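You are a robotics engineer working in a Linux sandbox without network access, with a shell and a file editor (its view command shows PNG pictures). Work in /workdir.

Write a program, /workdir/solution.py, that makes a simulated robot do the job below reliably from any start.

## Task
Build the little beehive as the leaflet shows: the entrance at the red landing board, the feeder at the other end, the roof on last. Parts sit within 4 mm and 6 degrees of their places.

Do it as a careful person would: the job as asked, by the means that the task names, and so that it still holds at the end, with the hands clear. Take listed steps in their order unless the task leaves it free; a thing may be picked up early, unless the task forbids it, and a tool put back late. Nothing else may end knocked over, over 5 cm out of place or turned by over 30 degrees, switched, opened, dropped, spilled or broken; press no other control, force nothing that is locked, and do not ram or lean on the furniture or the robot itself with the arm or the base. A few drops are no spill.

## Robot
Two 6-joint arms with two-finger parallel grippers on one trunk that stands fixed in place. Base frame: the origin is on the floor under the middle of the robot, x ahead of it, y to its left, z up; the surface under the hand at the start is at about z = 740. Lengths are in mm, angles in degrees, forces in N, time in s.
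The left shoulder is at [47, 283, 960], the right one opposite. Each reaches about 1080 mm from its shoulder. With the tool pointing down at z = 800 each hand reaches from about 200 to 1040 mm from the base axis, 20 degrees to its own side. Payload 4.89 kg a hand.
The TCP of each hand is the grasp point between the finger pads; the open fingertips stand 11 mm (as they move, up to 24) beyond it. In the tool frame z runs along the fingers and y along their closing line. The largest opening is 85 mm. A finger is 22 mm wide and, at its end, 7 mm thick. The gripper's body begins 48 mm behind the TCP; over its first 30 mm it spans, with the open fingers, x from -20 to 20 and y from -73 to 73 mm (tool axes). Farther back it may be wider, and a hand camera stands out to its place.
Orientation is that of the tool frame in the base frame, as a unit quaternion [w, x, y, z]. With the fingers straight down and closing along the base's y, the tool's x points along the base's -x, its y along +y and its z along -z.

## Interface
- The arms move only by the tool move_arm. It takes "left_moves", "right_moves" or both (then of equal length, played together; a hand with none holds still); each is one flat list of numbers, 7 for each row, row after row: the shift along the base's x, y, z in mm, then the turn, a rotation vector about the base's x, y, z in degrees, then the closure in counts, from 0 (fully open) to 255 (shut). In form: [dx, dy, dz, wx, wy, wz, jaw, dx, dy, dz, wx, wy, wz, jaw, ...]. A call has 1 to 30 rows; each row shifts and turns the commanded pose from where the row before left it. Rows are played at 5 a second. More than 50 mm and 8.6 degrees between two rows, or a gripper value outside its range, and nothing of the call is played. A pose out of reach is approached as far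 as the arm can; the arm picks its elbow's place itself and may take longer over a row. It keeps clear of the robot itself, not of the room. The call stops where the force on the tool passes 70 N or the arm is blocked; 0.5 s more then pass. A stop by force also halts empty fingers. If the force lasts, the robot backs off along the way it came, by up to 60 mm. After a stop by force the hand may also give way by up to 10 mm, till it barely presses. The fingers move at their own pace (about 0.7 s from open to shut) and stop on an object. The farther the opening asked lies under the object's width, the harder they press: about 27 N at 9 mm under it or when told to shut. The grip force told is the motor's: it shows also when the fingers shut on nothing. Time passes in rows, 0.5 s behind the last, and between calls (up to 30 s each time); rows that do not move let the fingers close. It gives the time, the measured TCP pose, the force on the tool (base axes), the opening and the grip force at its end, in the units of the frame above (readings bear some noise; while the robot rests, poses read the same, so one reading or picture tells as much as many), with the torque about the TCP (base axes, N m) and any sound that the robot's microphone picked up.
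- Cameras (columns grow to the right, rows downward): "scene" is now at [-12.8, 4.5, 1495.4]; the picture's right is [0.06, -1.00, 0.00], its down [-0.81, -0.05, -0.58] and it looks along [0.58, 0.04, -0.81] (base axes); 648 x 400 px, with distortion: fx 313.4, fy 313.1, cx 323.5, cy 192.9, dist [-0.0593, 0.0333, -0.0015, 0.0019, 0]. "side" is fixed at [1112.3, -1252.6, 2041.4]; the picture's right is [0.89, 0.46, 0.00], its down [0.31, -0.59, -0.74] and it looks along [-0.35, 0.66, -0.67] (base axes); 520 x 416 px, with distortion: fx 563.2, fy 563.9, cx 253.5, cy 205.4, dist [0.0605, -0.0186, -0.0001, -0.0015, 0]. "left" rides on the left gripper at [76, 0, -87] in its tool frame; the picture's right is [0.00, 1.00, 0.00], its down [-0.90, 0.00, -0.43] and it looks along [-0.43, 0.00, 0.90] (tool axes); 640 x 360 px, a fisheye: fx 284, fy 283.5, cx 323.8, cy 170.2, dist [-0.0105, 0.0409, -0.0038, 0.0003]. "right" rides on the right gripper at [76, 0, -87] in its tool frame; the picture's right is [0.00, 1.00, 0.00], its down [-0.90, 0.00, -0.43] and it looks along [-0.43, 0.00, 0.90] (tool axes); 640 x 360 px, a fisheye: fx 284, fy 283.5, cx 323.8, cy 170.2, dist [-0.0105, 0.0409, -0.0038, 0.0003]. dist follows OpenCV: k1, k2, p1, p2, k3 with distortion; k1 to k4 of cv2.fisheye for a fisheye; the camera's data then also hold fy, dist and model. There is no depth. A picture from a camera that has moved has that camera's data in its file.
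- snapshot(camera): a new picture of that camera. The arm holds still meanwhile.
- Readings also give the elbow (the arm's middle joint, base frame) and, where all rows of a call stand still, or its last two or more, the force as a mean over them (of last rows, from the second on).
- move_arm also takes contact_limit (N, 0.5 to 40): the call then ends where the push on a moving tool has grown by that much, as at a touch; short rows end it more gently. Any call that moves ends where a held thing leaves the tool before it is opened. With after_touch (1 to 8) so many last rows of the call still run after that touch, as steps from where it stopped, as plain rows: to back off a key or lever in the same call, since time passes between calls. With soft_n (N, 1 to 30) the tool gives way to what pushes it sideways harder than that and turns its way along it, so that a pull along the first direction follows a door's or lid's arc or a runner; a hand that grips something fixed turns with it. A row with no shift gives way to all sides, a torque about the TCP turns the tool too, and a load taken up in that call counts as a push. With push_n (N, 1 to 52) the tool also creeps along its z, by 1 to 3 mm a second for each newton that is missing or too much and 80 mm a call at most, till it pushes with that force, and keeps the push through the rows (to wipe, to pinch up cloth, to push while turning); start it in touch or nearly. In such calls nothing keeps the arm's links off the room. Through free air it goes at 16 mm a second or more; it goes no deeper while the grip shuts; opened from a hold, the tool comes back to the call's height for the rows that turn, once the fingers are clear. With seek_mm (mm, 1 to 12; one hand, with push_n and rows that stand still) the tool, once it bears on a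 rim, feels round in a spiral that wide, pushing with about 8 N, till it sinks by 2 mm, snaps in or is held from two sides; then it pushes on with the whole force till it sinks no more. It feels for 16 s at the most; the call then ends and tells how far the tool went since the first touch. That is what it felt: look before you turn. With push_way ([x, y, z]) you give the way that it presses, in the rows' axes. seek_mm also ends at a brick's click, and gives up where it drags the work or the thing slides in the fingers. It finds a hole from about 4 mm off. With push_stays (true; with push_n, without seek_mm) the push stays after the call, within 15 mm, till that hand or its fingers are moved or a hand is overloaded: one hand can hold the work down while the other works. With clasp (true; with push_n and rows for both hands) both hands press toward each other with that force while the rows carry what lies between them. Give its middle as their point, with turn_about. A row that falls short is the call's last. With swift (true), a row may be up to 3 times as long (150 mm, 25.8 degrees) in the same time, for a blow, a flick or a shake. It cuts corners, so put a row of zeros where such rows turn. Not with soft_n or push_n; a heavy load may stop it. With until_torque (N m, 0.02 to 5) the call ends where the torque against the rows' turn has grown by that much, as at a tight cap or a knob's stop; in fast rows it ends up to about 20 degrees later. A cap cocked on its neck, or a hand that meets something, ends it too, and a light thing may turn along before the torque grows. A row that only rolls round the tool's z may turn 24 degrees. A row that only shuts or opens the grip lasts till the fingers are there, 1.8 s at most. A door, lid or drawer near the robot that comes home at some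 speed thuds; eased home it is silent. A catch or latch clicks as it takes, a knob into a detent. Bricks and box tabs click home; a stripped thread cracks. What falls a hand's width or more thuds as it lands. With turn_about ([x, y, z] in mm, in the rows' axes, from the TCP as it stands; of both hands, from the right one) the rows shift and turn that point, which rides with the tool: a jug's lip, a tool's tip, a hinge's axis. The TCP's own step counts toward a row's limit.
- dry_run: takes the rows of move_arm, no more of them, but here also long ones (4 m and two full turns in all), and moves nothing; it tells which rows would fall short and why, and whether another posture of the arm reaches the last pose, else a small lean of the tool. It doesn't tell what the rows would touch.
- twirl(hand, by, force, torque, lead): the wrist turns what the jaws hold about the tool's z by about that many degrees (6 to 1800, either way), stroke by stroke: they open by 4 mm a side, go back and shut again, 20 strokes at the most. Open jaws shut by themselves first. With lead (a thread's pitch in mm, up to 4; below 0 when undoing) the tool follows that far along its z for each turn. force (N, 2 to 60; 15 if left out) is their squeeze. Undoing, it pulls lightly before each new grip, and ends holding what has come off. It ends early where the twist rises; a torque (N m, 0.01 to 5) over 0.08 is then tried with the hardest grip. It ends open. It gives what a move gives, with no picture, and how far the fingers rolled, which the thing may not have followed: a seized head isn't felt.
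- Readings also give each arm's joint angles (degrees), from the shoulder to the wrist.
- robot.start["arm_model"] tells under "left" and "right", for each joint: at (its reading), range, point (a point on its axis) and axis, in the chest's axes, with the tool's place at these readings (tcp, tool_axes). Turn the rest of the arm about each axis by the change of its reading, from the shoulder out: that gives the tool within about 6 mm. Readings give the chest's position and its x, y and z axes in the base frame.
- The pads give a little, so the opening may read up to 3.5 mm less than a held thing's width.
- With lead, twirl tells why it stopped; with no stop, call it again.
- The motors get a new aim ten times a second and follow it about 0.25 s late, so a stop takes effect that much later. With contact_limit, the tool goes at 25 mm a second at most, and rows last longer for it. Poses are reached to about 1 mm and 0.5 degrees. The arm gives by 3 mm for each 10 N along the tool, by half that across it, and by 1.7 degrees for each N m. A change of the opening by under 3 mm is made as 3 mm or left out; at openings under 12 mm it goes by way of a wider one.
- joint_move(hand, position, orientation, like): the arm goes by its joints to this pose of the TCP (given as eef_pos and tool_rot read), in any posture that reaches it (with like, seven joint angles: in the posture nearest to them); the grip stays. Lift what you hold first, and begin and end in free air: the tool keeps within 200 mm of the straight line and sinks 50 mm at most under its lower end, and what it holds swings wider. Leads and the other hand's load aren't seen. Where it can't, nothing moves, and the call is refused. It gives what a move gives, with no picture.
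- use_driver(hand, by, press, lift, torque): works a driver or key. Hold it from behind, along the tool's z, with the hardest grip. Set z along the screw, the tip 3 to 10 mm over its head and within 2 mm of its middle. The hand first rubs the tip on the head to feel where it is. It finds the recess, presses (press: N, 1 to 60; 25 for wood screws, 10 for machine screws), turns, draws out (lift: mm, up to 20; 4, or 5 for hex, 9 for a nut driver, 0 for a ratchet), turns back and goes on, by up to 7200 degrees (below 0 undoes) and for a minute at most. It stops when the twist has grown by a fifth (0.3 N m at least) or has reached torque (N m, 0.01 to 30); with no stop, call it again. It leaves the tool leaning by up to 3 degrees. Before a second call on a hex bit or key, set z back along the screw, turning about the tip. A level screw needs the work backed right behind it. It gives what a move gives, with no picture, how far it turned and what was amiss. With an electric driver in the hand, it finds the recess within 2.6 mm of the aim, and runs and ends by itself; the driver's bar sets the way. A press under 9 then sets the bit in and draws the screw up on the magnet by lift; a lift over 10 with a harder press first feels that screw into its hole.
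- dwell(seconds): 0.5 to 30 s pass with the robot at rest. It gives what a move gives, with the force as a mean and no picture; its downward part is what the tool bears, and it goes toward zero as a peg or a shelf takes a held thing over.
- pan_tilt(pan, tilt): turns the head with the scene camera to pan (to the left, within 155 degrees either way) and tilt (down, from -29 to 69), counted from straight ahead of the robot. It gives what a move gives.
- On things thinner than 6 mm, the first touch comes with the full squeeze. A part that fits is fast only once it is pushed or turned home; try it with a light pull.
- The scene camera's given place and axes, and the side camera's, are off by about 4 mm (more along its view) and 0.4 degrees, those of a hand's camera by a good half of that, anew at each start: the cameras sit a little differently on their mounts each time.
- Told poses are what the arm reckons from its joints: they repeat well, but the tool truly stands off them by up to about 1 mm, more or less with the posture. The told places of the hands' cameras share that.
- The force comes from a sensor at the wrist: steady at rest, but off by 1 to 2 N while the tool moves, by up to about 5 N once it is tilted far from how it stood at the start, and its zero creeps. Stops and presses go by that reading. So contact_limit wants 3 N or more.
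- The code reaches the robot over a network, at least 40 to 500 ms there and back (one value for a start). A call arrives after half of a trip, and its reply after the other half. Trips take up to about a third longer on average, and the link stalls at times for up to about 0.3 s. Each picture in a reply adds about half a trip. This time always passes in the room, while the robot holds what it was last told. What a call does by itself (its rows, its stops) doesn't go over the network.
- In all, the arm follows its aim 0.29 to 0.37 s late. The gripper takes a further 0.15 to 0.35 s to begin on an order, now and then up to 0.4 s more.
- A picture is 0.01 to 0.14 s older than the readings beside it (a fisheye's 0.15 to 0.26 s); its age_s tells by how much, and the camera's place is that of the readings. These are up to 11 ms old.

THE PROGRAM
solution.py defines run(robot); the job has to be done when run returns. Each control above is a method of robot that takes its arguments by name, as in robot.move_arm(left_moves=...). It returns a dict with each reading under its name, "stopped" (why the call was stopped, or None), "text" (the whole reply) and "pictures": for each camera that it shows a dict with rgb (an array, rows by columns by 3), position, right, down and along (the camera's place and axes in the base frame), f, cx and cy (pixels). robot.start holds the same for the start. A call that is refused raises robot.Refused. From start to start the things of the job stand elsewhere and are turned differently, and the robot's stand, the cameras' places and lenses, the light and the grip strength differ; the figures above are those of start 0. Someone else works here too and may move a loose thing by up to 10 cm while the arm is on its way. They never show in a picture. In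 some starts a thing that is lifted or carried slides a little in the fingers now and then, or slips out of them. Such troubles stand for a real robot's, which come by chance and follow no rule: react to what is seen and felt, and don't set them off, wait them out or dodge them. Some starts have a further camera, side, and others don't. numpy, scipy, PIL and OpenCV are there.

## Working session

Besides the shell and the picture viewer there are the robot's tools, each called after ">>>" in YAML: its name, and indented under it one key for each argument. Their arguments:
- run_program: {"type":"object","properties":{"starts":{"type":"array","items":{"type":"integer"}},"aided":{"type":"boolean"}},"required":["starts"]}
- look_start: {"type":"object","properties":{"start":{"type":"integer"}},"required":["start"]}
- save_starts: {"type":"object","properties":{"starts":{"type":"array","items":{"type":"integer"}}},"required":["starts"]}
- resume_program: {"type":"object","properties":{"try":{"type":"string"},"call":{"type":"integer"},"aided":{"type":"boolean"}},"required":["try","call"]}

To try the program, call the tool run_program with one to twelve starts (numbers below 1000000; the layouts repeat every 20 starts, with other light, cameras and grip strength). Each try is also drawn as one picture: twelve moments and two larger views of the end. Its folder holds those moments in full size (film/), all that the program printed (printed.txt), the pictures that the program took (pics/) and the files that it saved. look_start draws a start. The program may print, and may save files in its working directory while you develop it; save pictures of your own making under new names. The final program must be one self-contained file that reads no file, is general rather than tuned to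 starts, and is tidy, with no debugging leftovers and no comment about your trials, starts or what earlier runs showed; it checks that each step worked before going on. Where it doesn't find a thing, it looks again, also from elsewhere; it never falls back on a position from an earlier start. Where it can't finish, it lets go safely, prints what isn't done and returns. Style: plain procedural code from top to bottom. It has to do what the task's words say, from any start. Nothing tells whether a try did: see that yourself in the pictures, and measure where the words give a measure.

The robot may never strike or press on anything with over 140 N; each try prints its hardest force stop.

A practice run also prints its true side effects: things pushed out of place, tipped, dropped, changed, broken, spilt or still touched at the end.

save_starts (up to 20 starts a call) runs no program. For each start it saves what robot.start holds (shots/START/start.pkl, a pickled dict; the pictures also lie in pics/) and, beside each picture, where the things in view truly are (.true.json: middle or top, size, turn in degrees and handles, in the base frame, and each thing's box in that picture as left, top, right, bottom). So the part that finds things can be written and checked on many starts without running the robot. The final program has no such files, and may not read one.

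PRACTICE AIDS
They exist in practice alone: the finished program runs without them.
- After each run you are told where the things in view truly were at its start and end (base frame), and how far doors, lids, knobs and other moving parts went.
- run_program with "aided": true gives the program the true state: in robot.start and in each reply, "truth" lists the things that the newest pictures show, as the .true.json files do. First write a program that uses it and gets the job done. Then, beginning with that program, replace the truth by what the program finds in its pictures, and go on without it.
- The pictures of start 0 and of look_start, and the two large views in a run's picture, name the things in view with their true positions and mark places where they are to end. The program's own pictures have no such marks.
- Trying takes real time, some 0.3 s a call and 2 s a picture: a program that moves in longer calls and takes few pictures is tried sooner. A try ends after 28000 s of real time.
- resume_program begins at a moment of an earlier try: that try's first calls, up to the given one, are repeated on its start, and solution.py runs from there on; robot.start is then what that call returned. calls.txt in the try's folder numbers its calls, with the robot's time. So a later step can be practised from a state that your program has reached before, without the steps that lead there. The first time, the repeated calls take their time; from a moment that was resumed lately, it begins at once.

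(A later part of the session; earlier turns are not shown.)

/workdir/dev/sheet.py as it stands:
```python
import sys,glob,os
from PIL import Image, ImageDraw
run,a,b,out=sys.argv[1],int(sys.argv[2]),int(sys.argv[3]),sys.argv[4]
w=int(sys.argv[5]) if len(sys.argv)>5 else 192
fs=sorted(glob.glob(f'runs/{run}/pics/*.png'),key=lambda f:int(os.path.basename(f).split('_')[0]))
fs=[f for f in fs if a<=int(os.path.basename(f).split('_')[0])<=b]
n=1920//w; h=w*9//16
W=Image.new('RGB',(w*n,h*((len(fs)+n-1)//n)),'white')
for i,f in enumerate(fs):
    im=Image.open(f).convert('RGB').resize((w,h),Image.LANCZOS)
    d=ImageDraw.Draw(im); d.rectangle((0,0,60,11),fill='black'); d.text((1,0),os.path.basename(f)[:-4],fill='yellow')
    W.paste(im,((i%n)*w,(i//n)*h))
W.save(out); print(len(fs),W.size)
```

View /workdir/dev/s1.png

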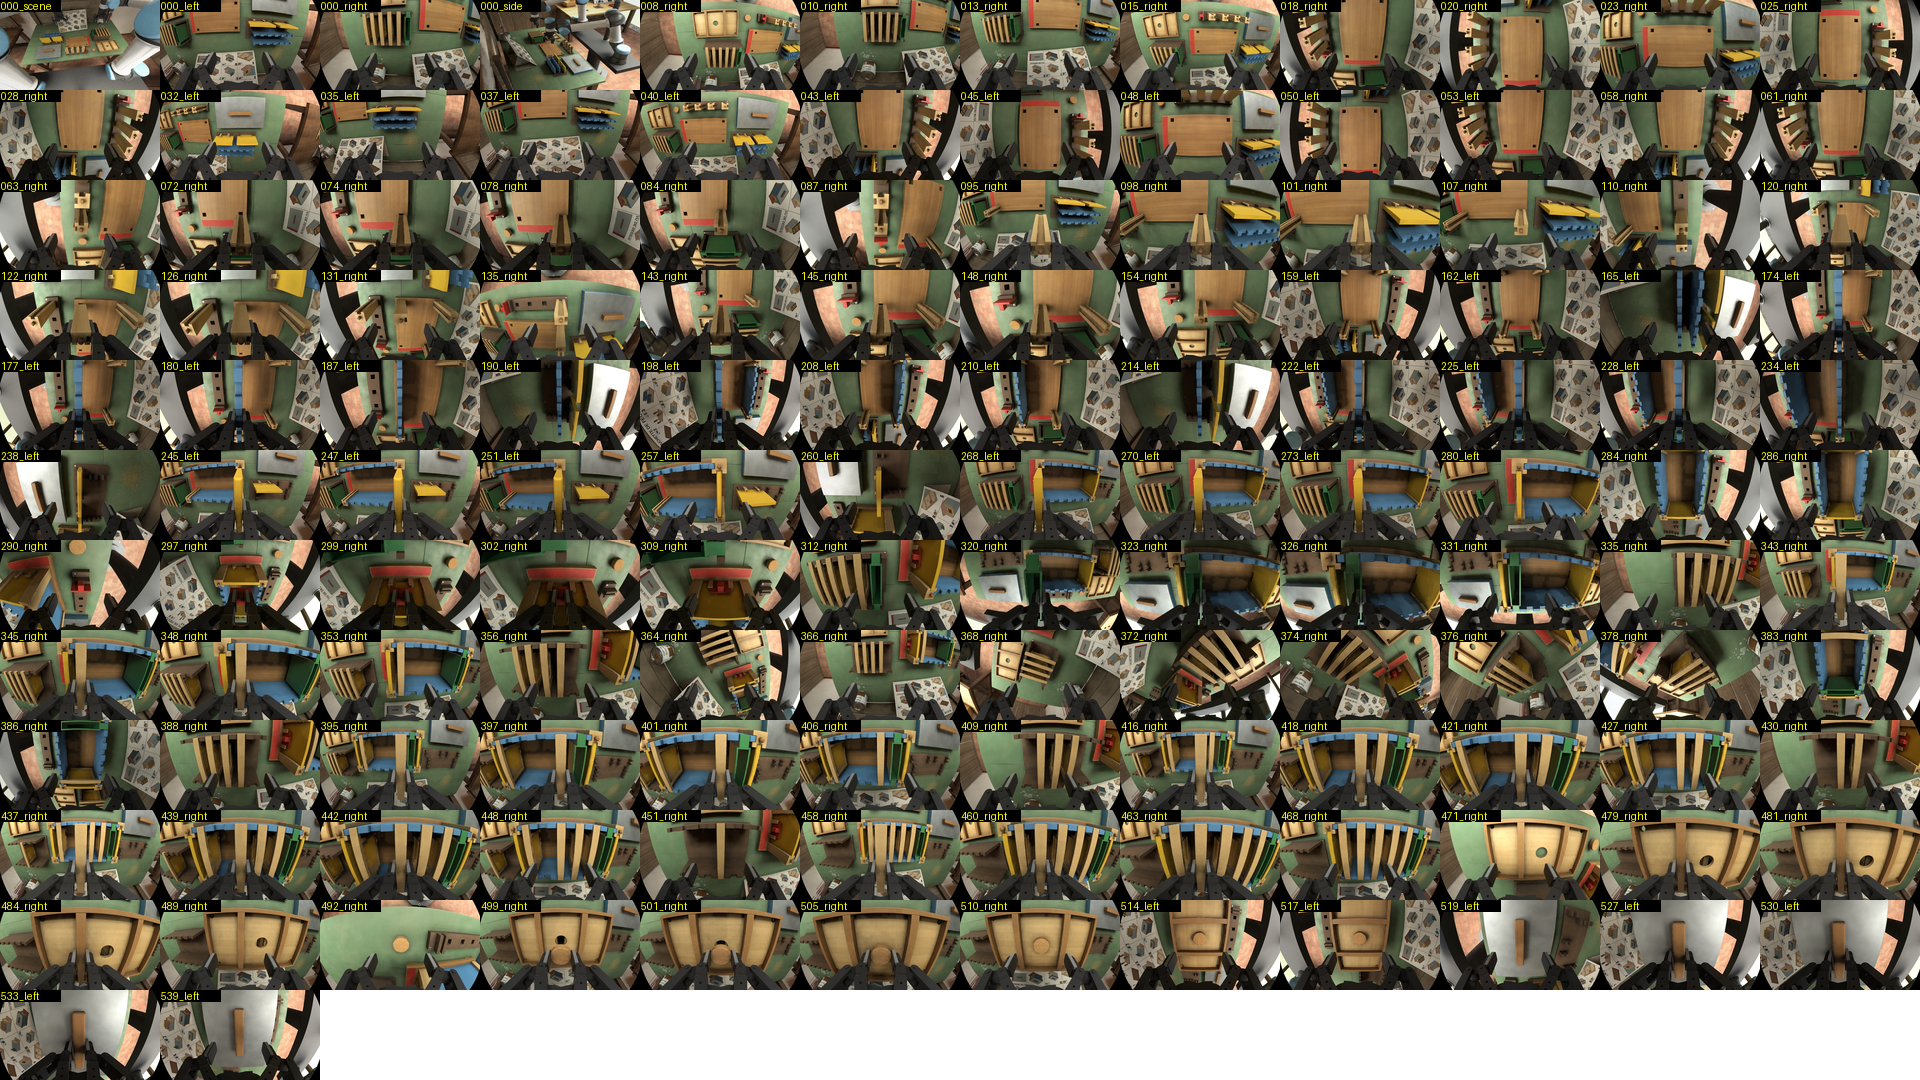

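View /workdir/dev/s2.png

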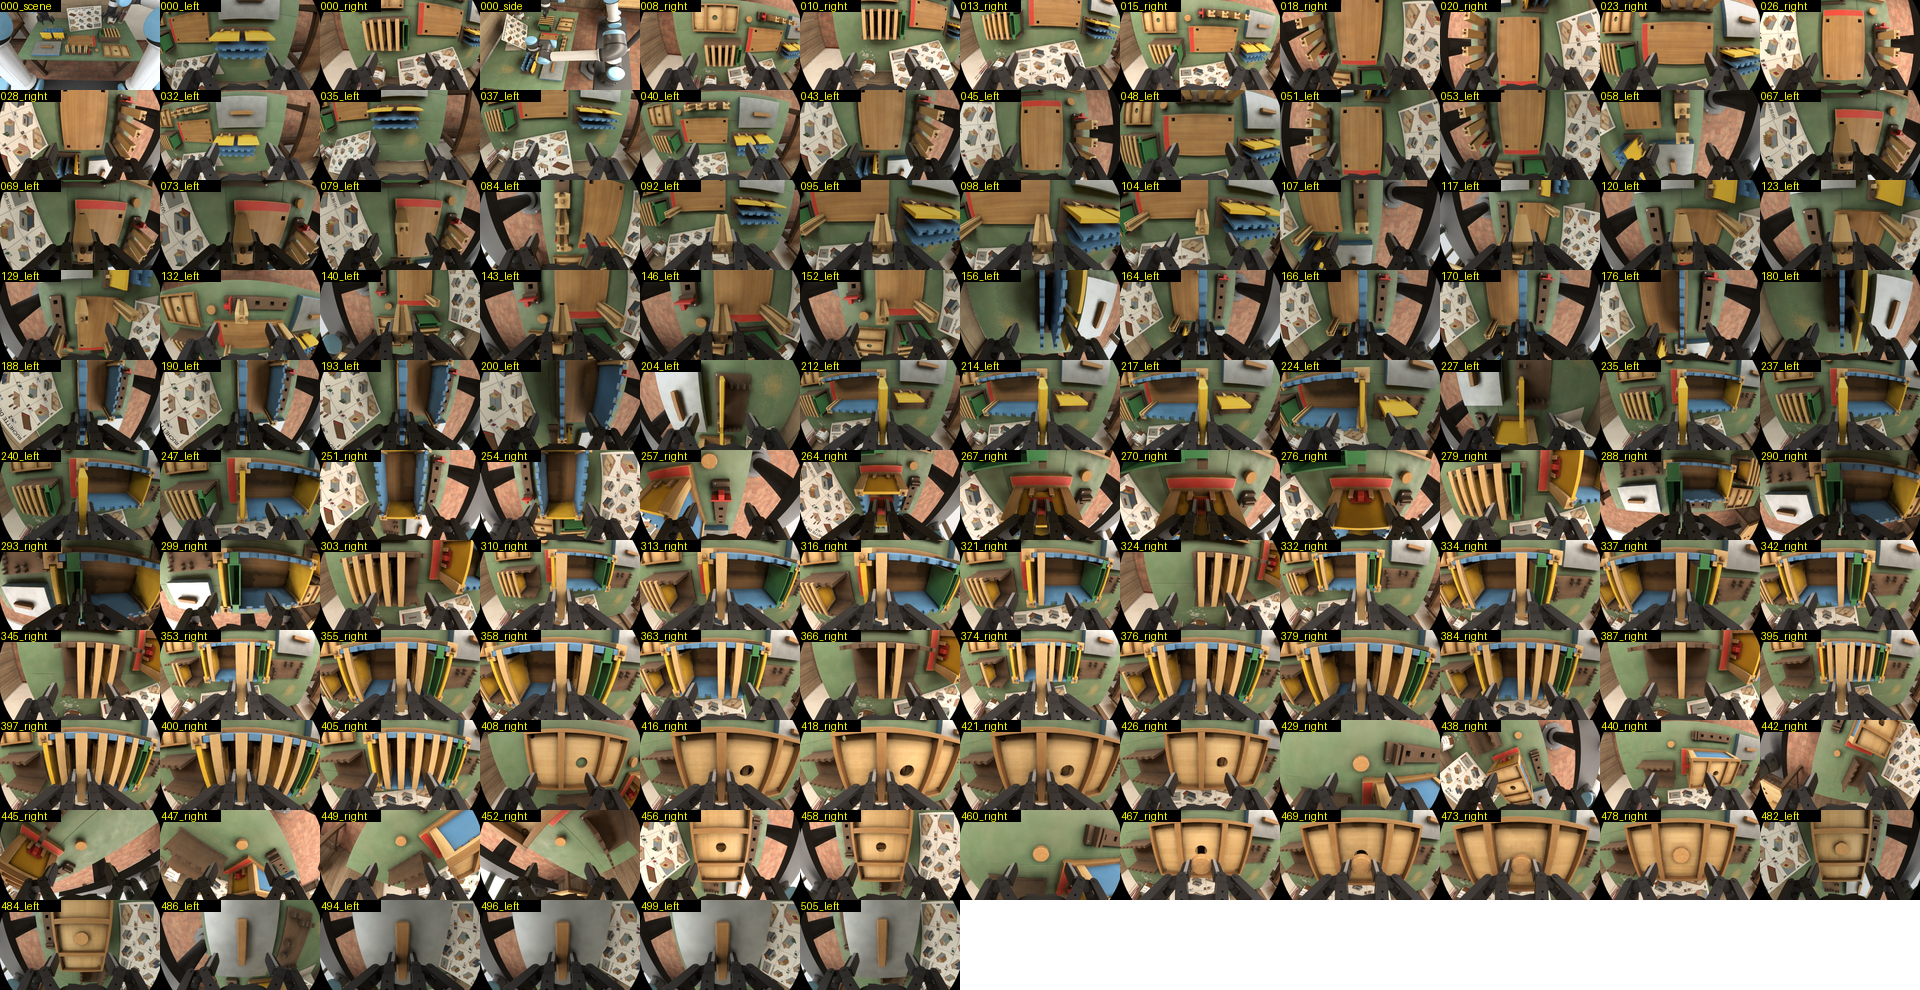

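View /workdir/dev/s3.png

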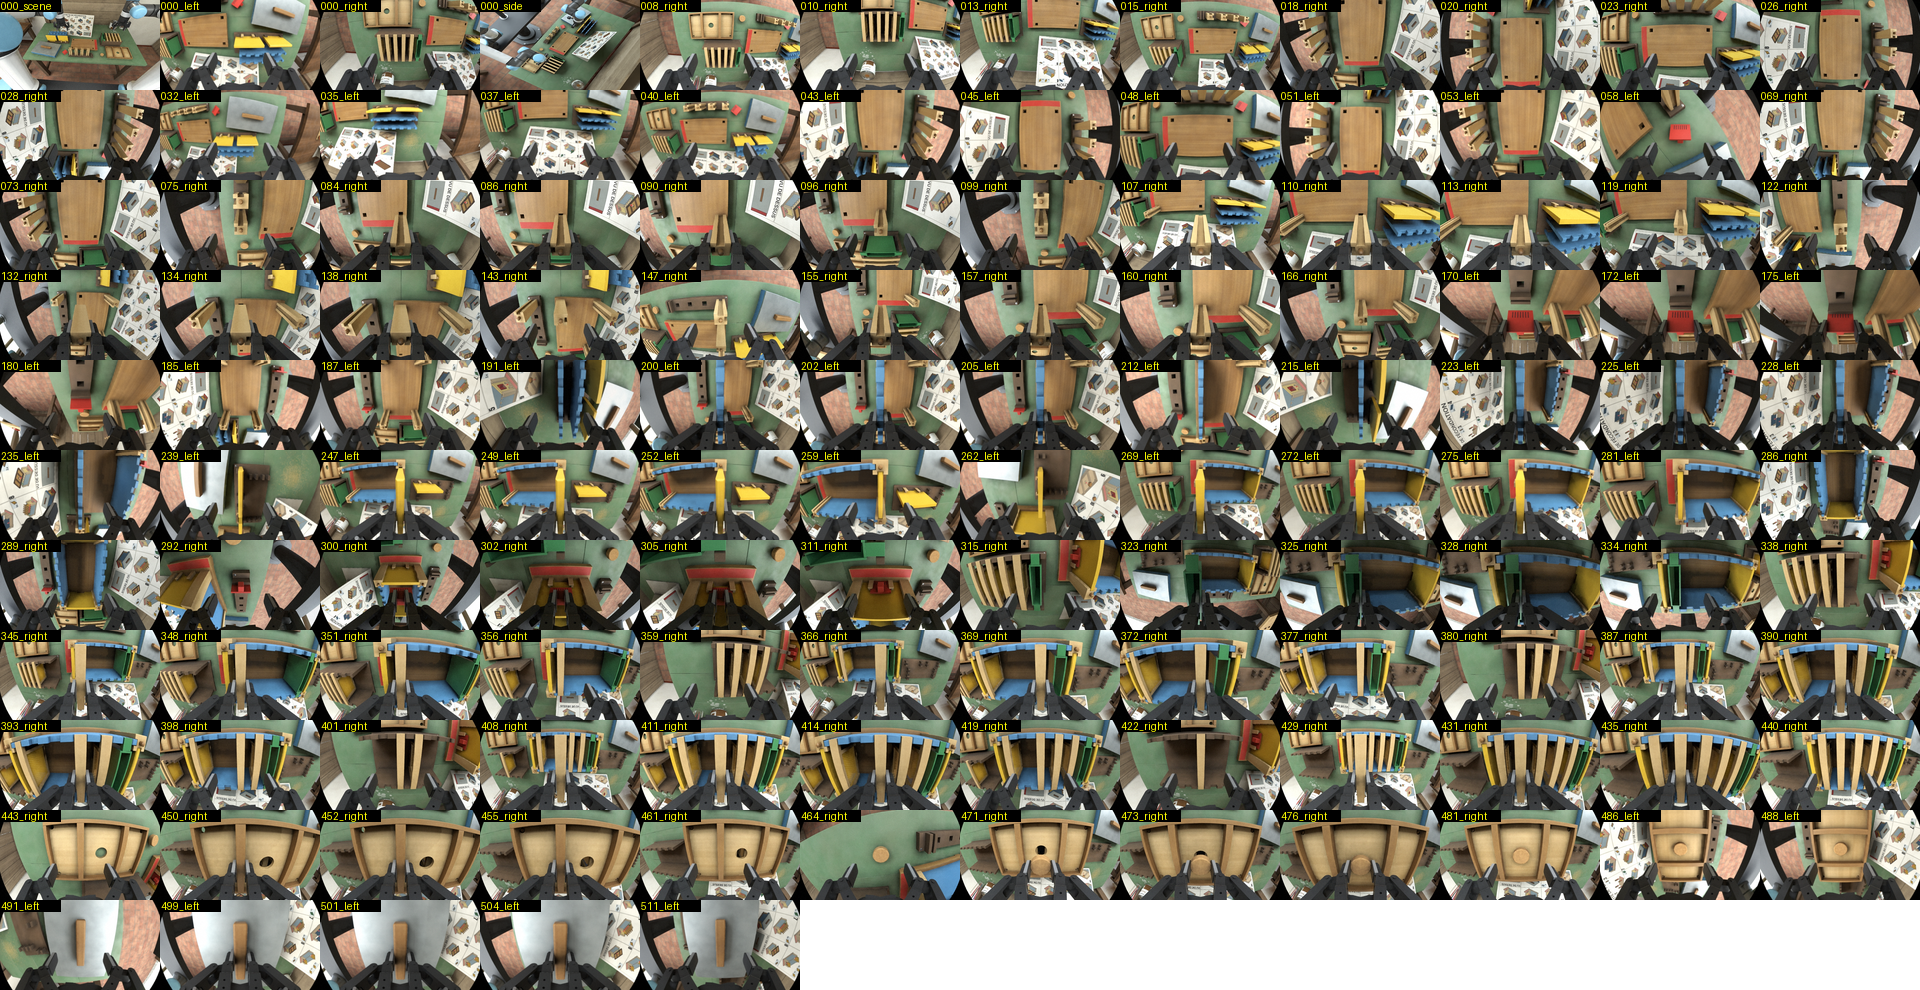

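View /workdir/dev/s4.png

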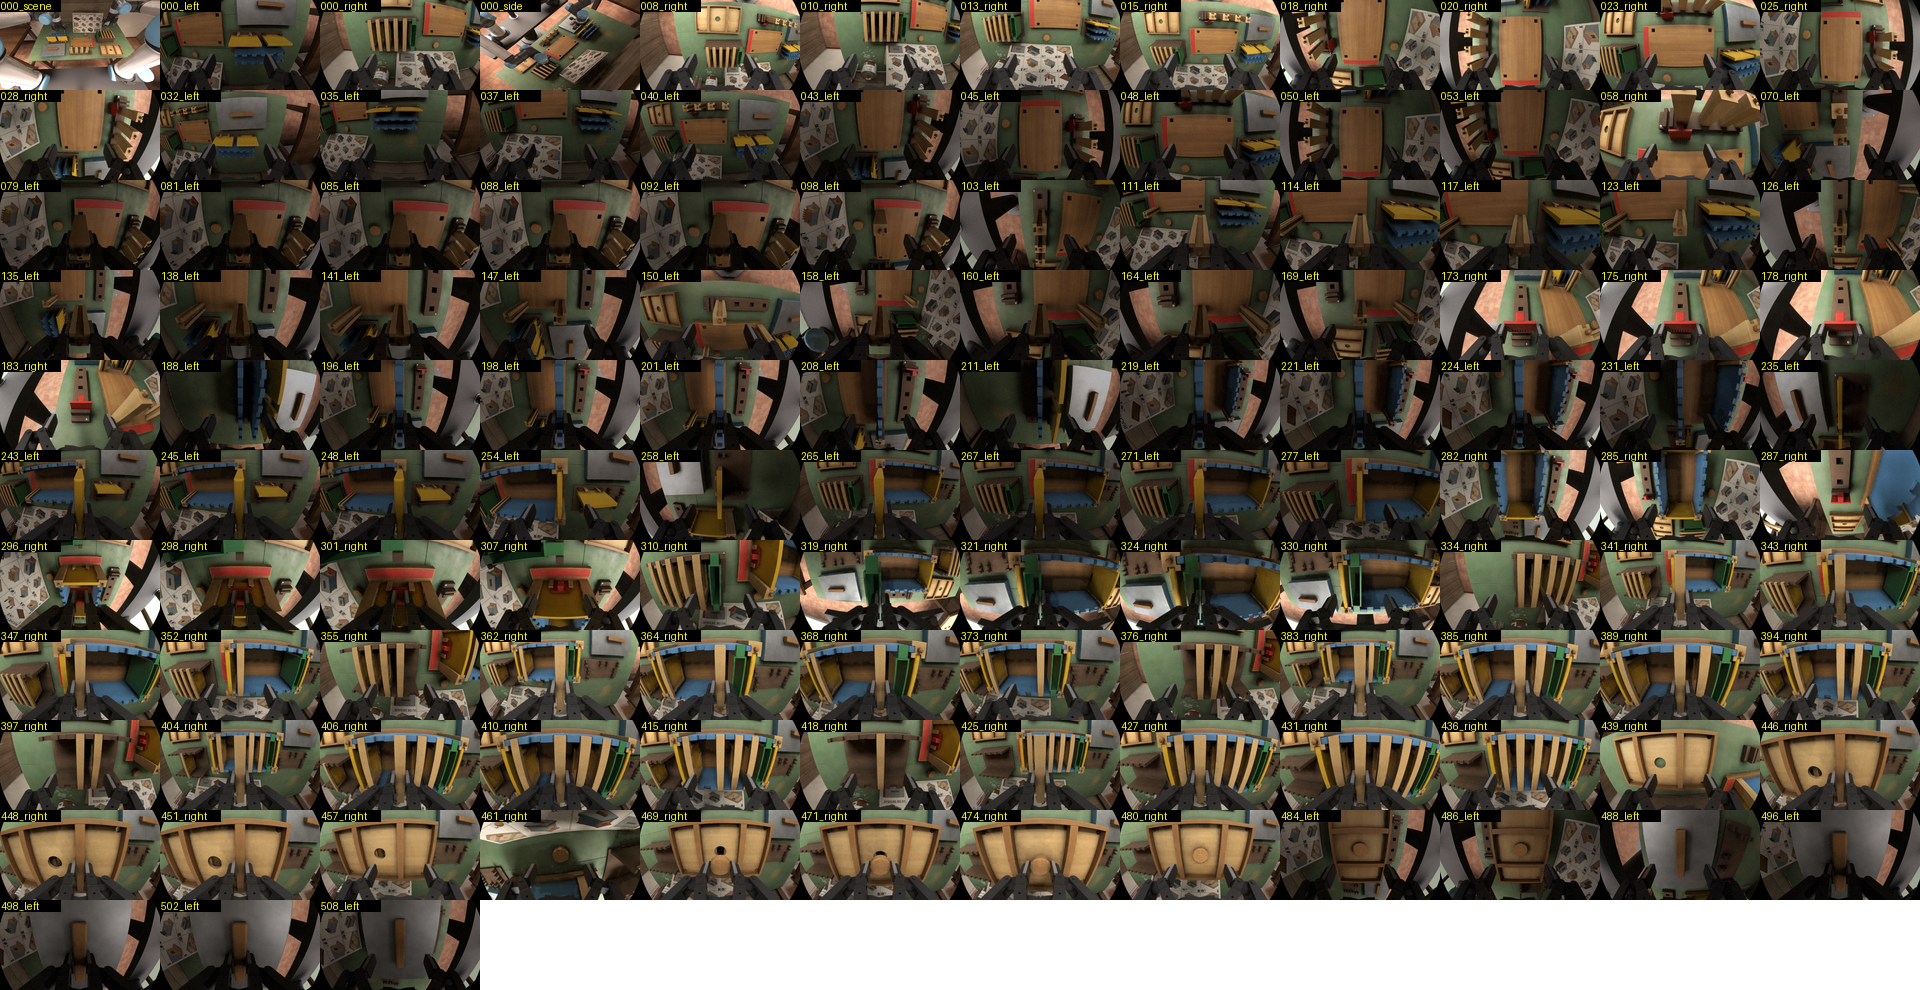

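View /workdir/dev/s5.png

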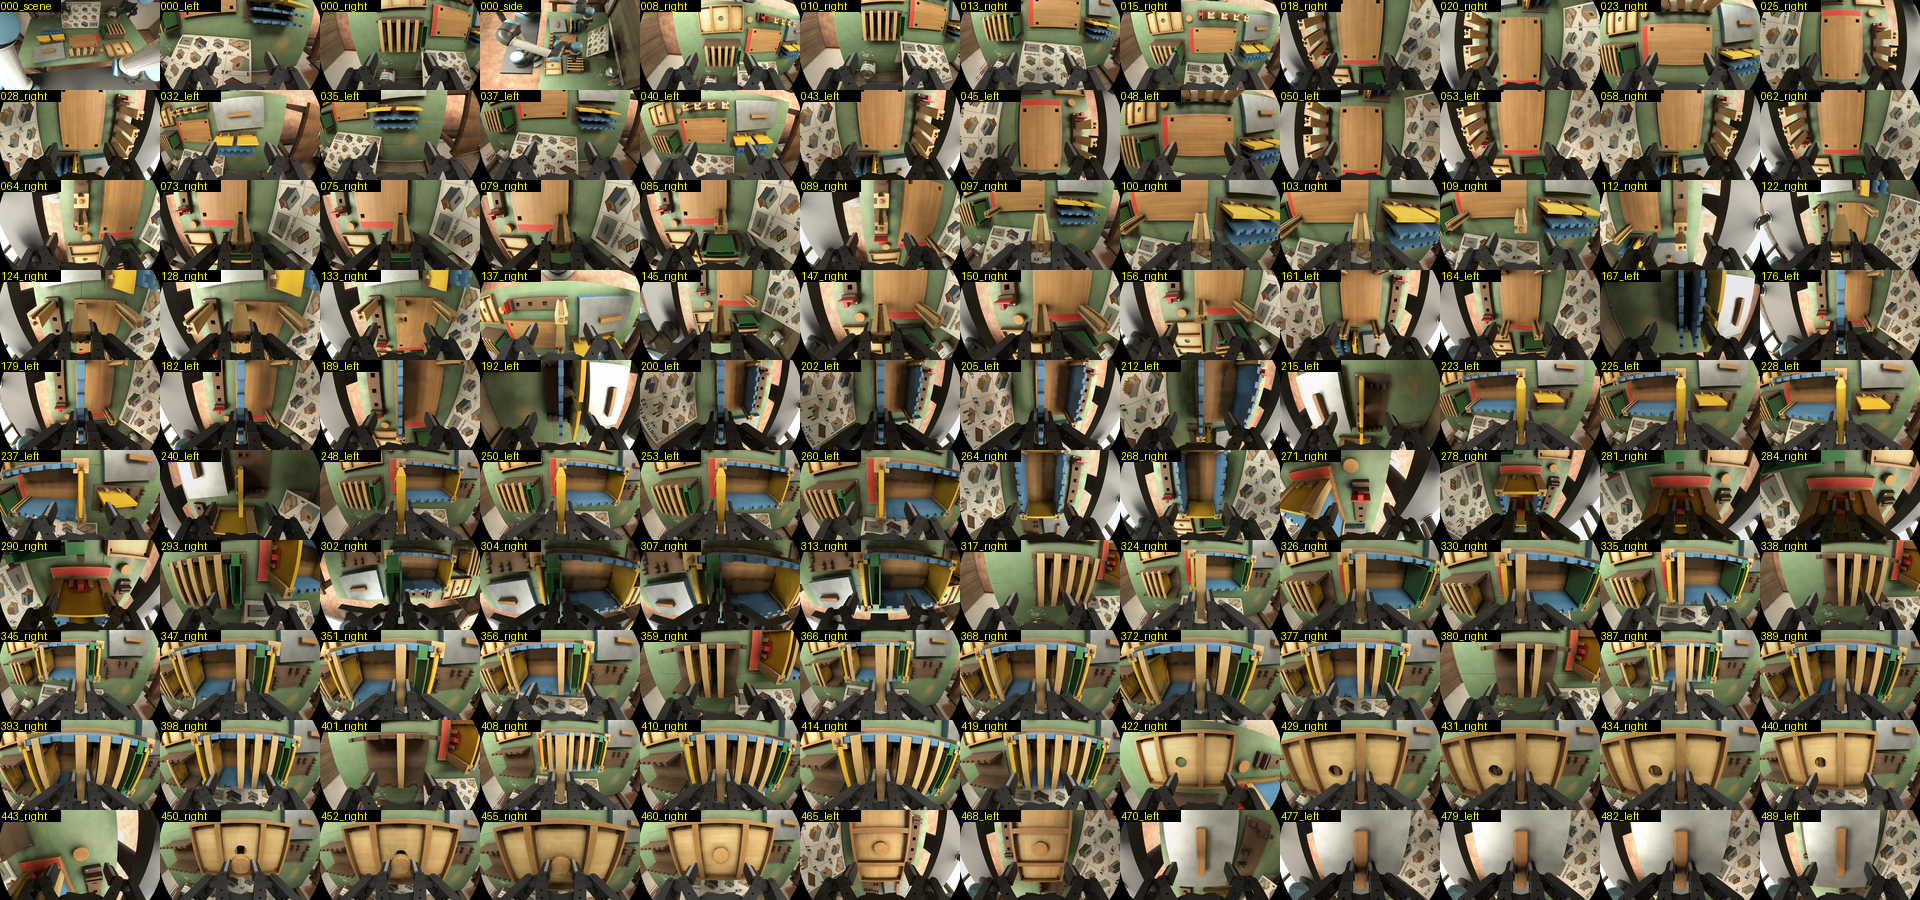

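View /workdir/dev/s6.png

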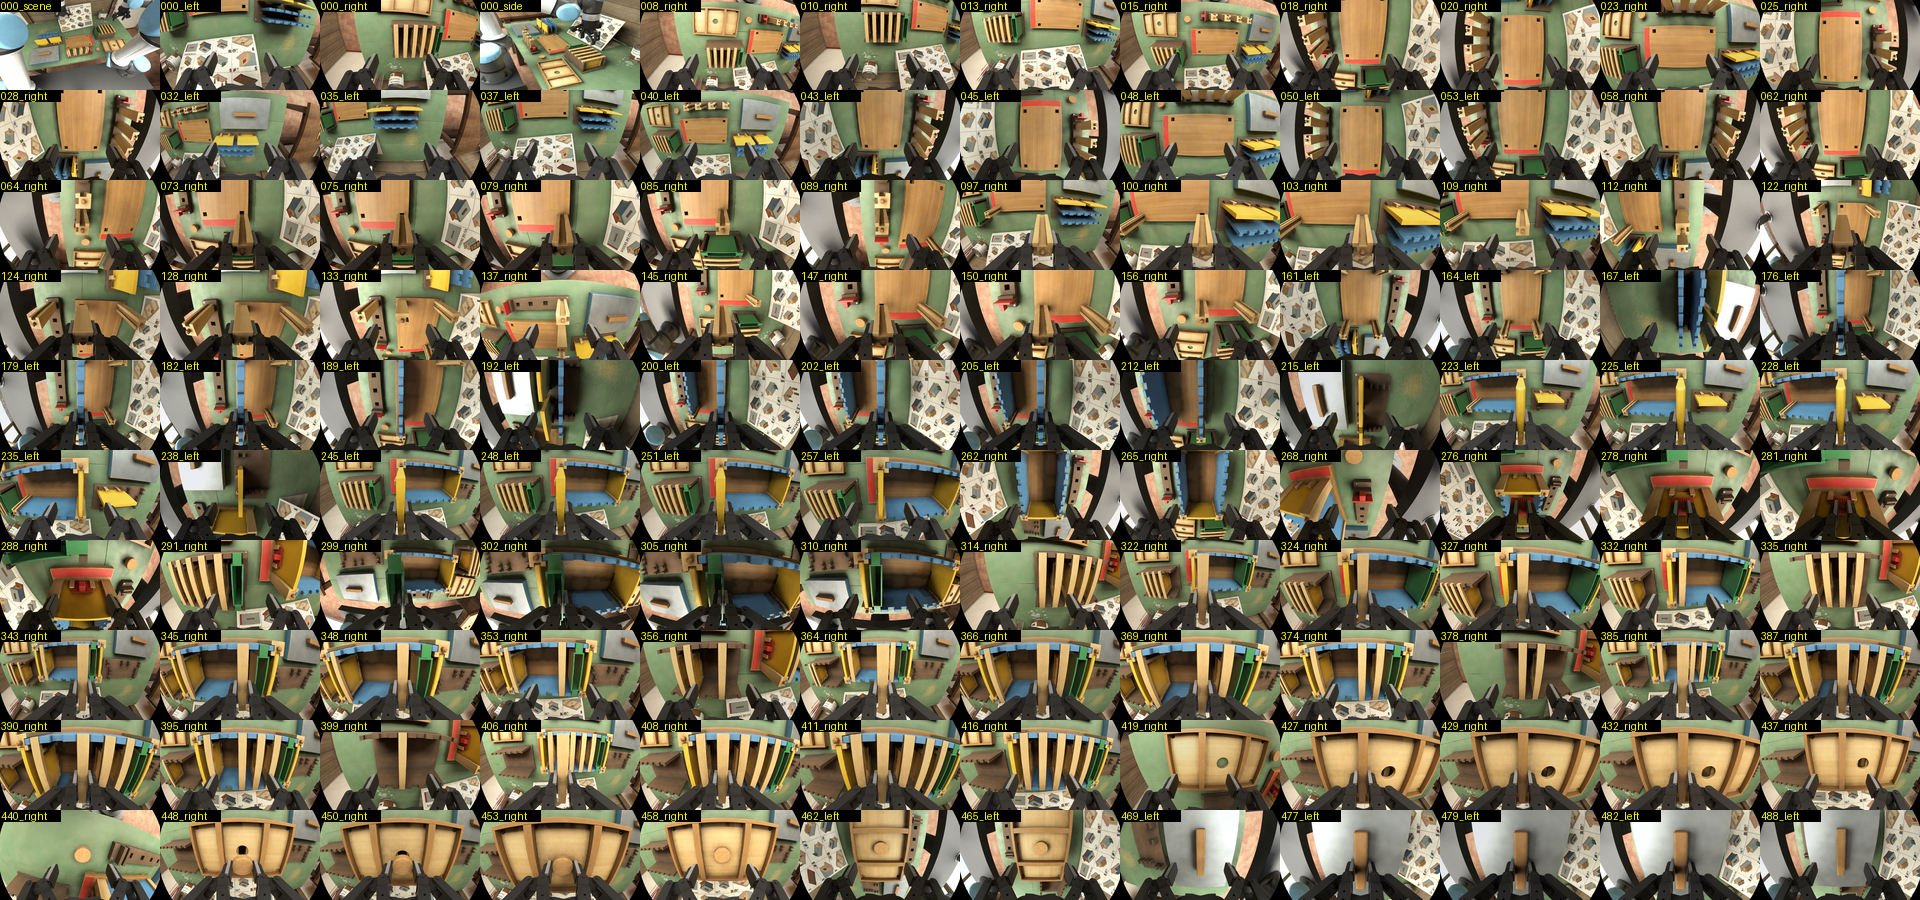

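```bash
cd /workdir && python3 dev/sheet.py 045_start318 190 222 dev/s7.png 480; sed -n 170,195p runs/045_start318/calls.txt; grep -nE "open\(|np\.load|imread|imwrite|\.save\(|truth|pickle" solution.py; python3 -m pyflakes solution.py 2>&1 | head; grep -n "print(" solution.py
```

```text
6 (1920, 540)
170 432.0 s move_arm
171 434.1 s move_arm
172 436.7 s move_arm
173 438.9 s dry_run
174 442.8 s move_arm
175 442.9 s snapshot
176 449.8 s move_arm
177 449.8 s snapshot
178 457.5 s move_arm
179 458.8 s move_arm
180 458.8 s snapshot
181 461.3 s move_arm
182 462.7 s move_arm
183 466.0 s move_arm
184 468.1 s move_arm
185 469.9 s move_arm
186 476.8 s move_arm
187 478.6 s move_arm
188 478.7 s snapshot
189 482.0 s move_arm
190 482.1 s snapshot
191 485.0 s move_arm
192 488.5 s move_arm
193 488.6 s snapshot
194 494.5 s move_arm
195 496.6 s move_arm
python3.13: No module named pyflakes
1845:    print("Not fitted: " + ", ".join(kind for kind, _ in left) if left else "The hive is built.")
```

View /workdir/dev/s7.png

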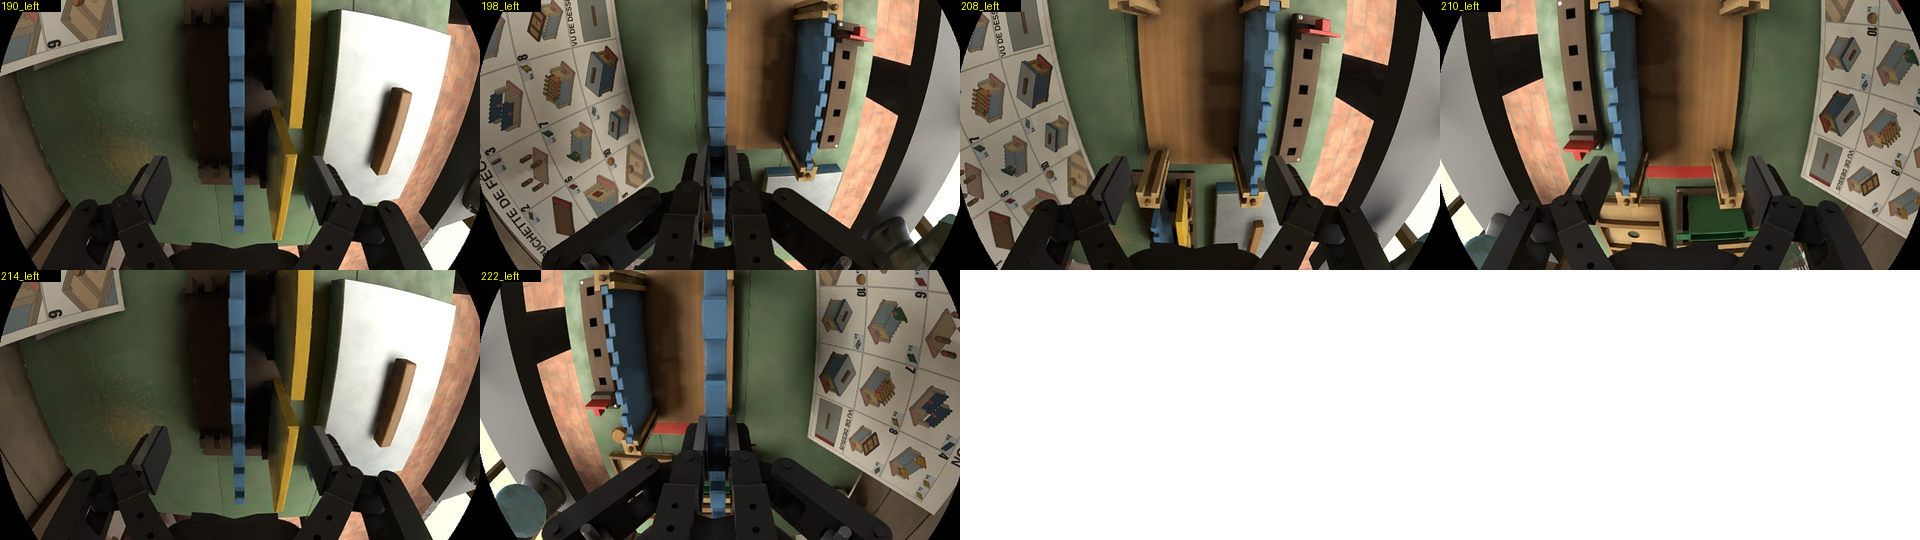

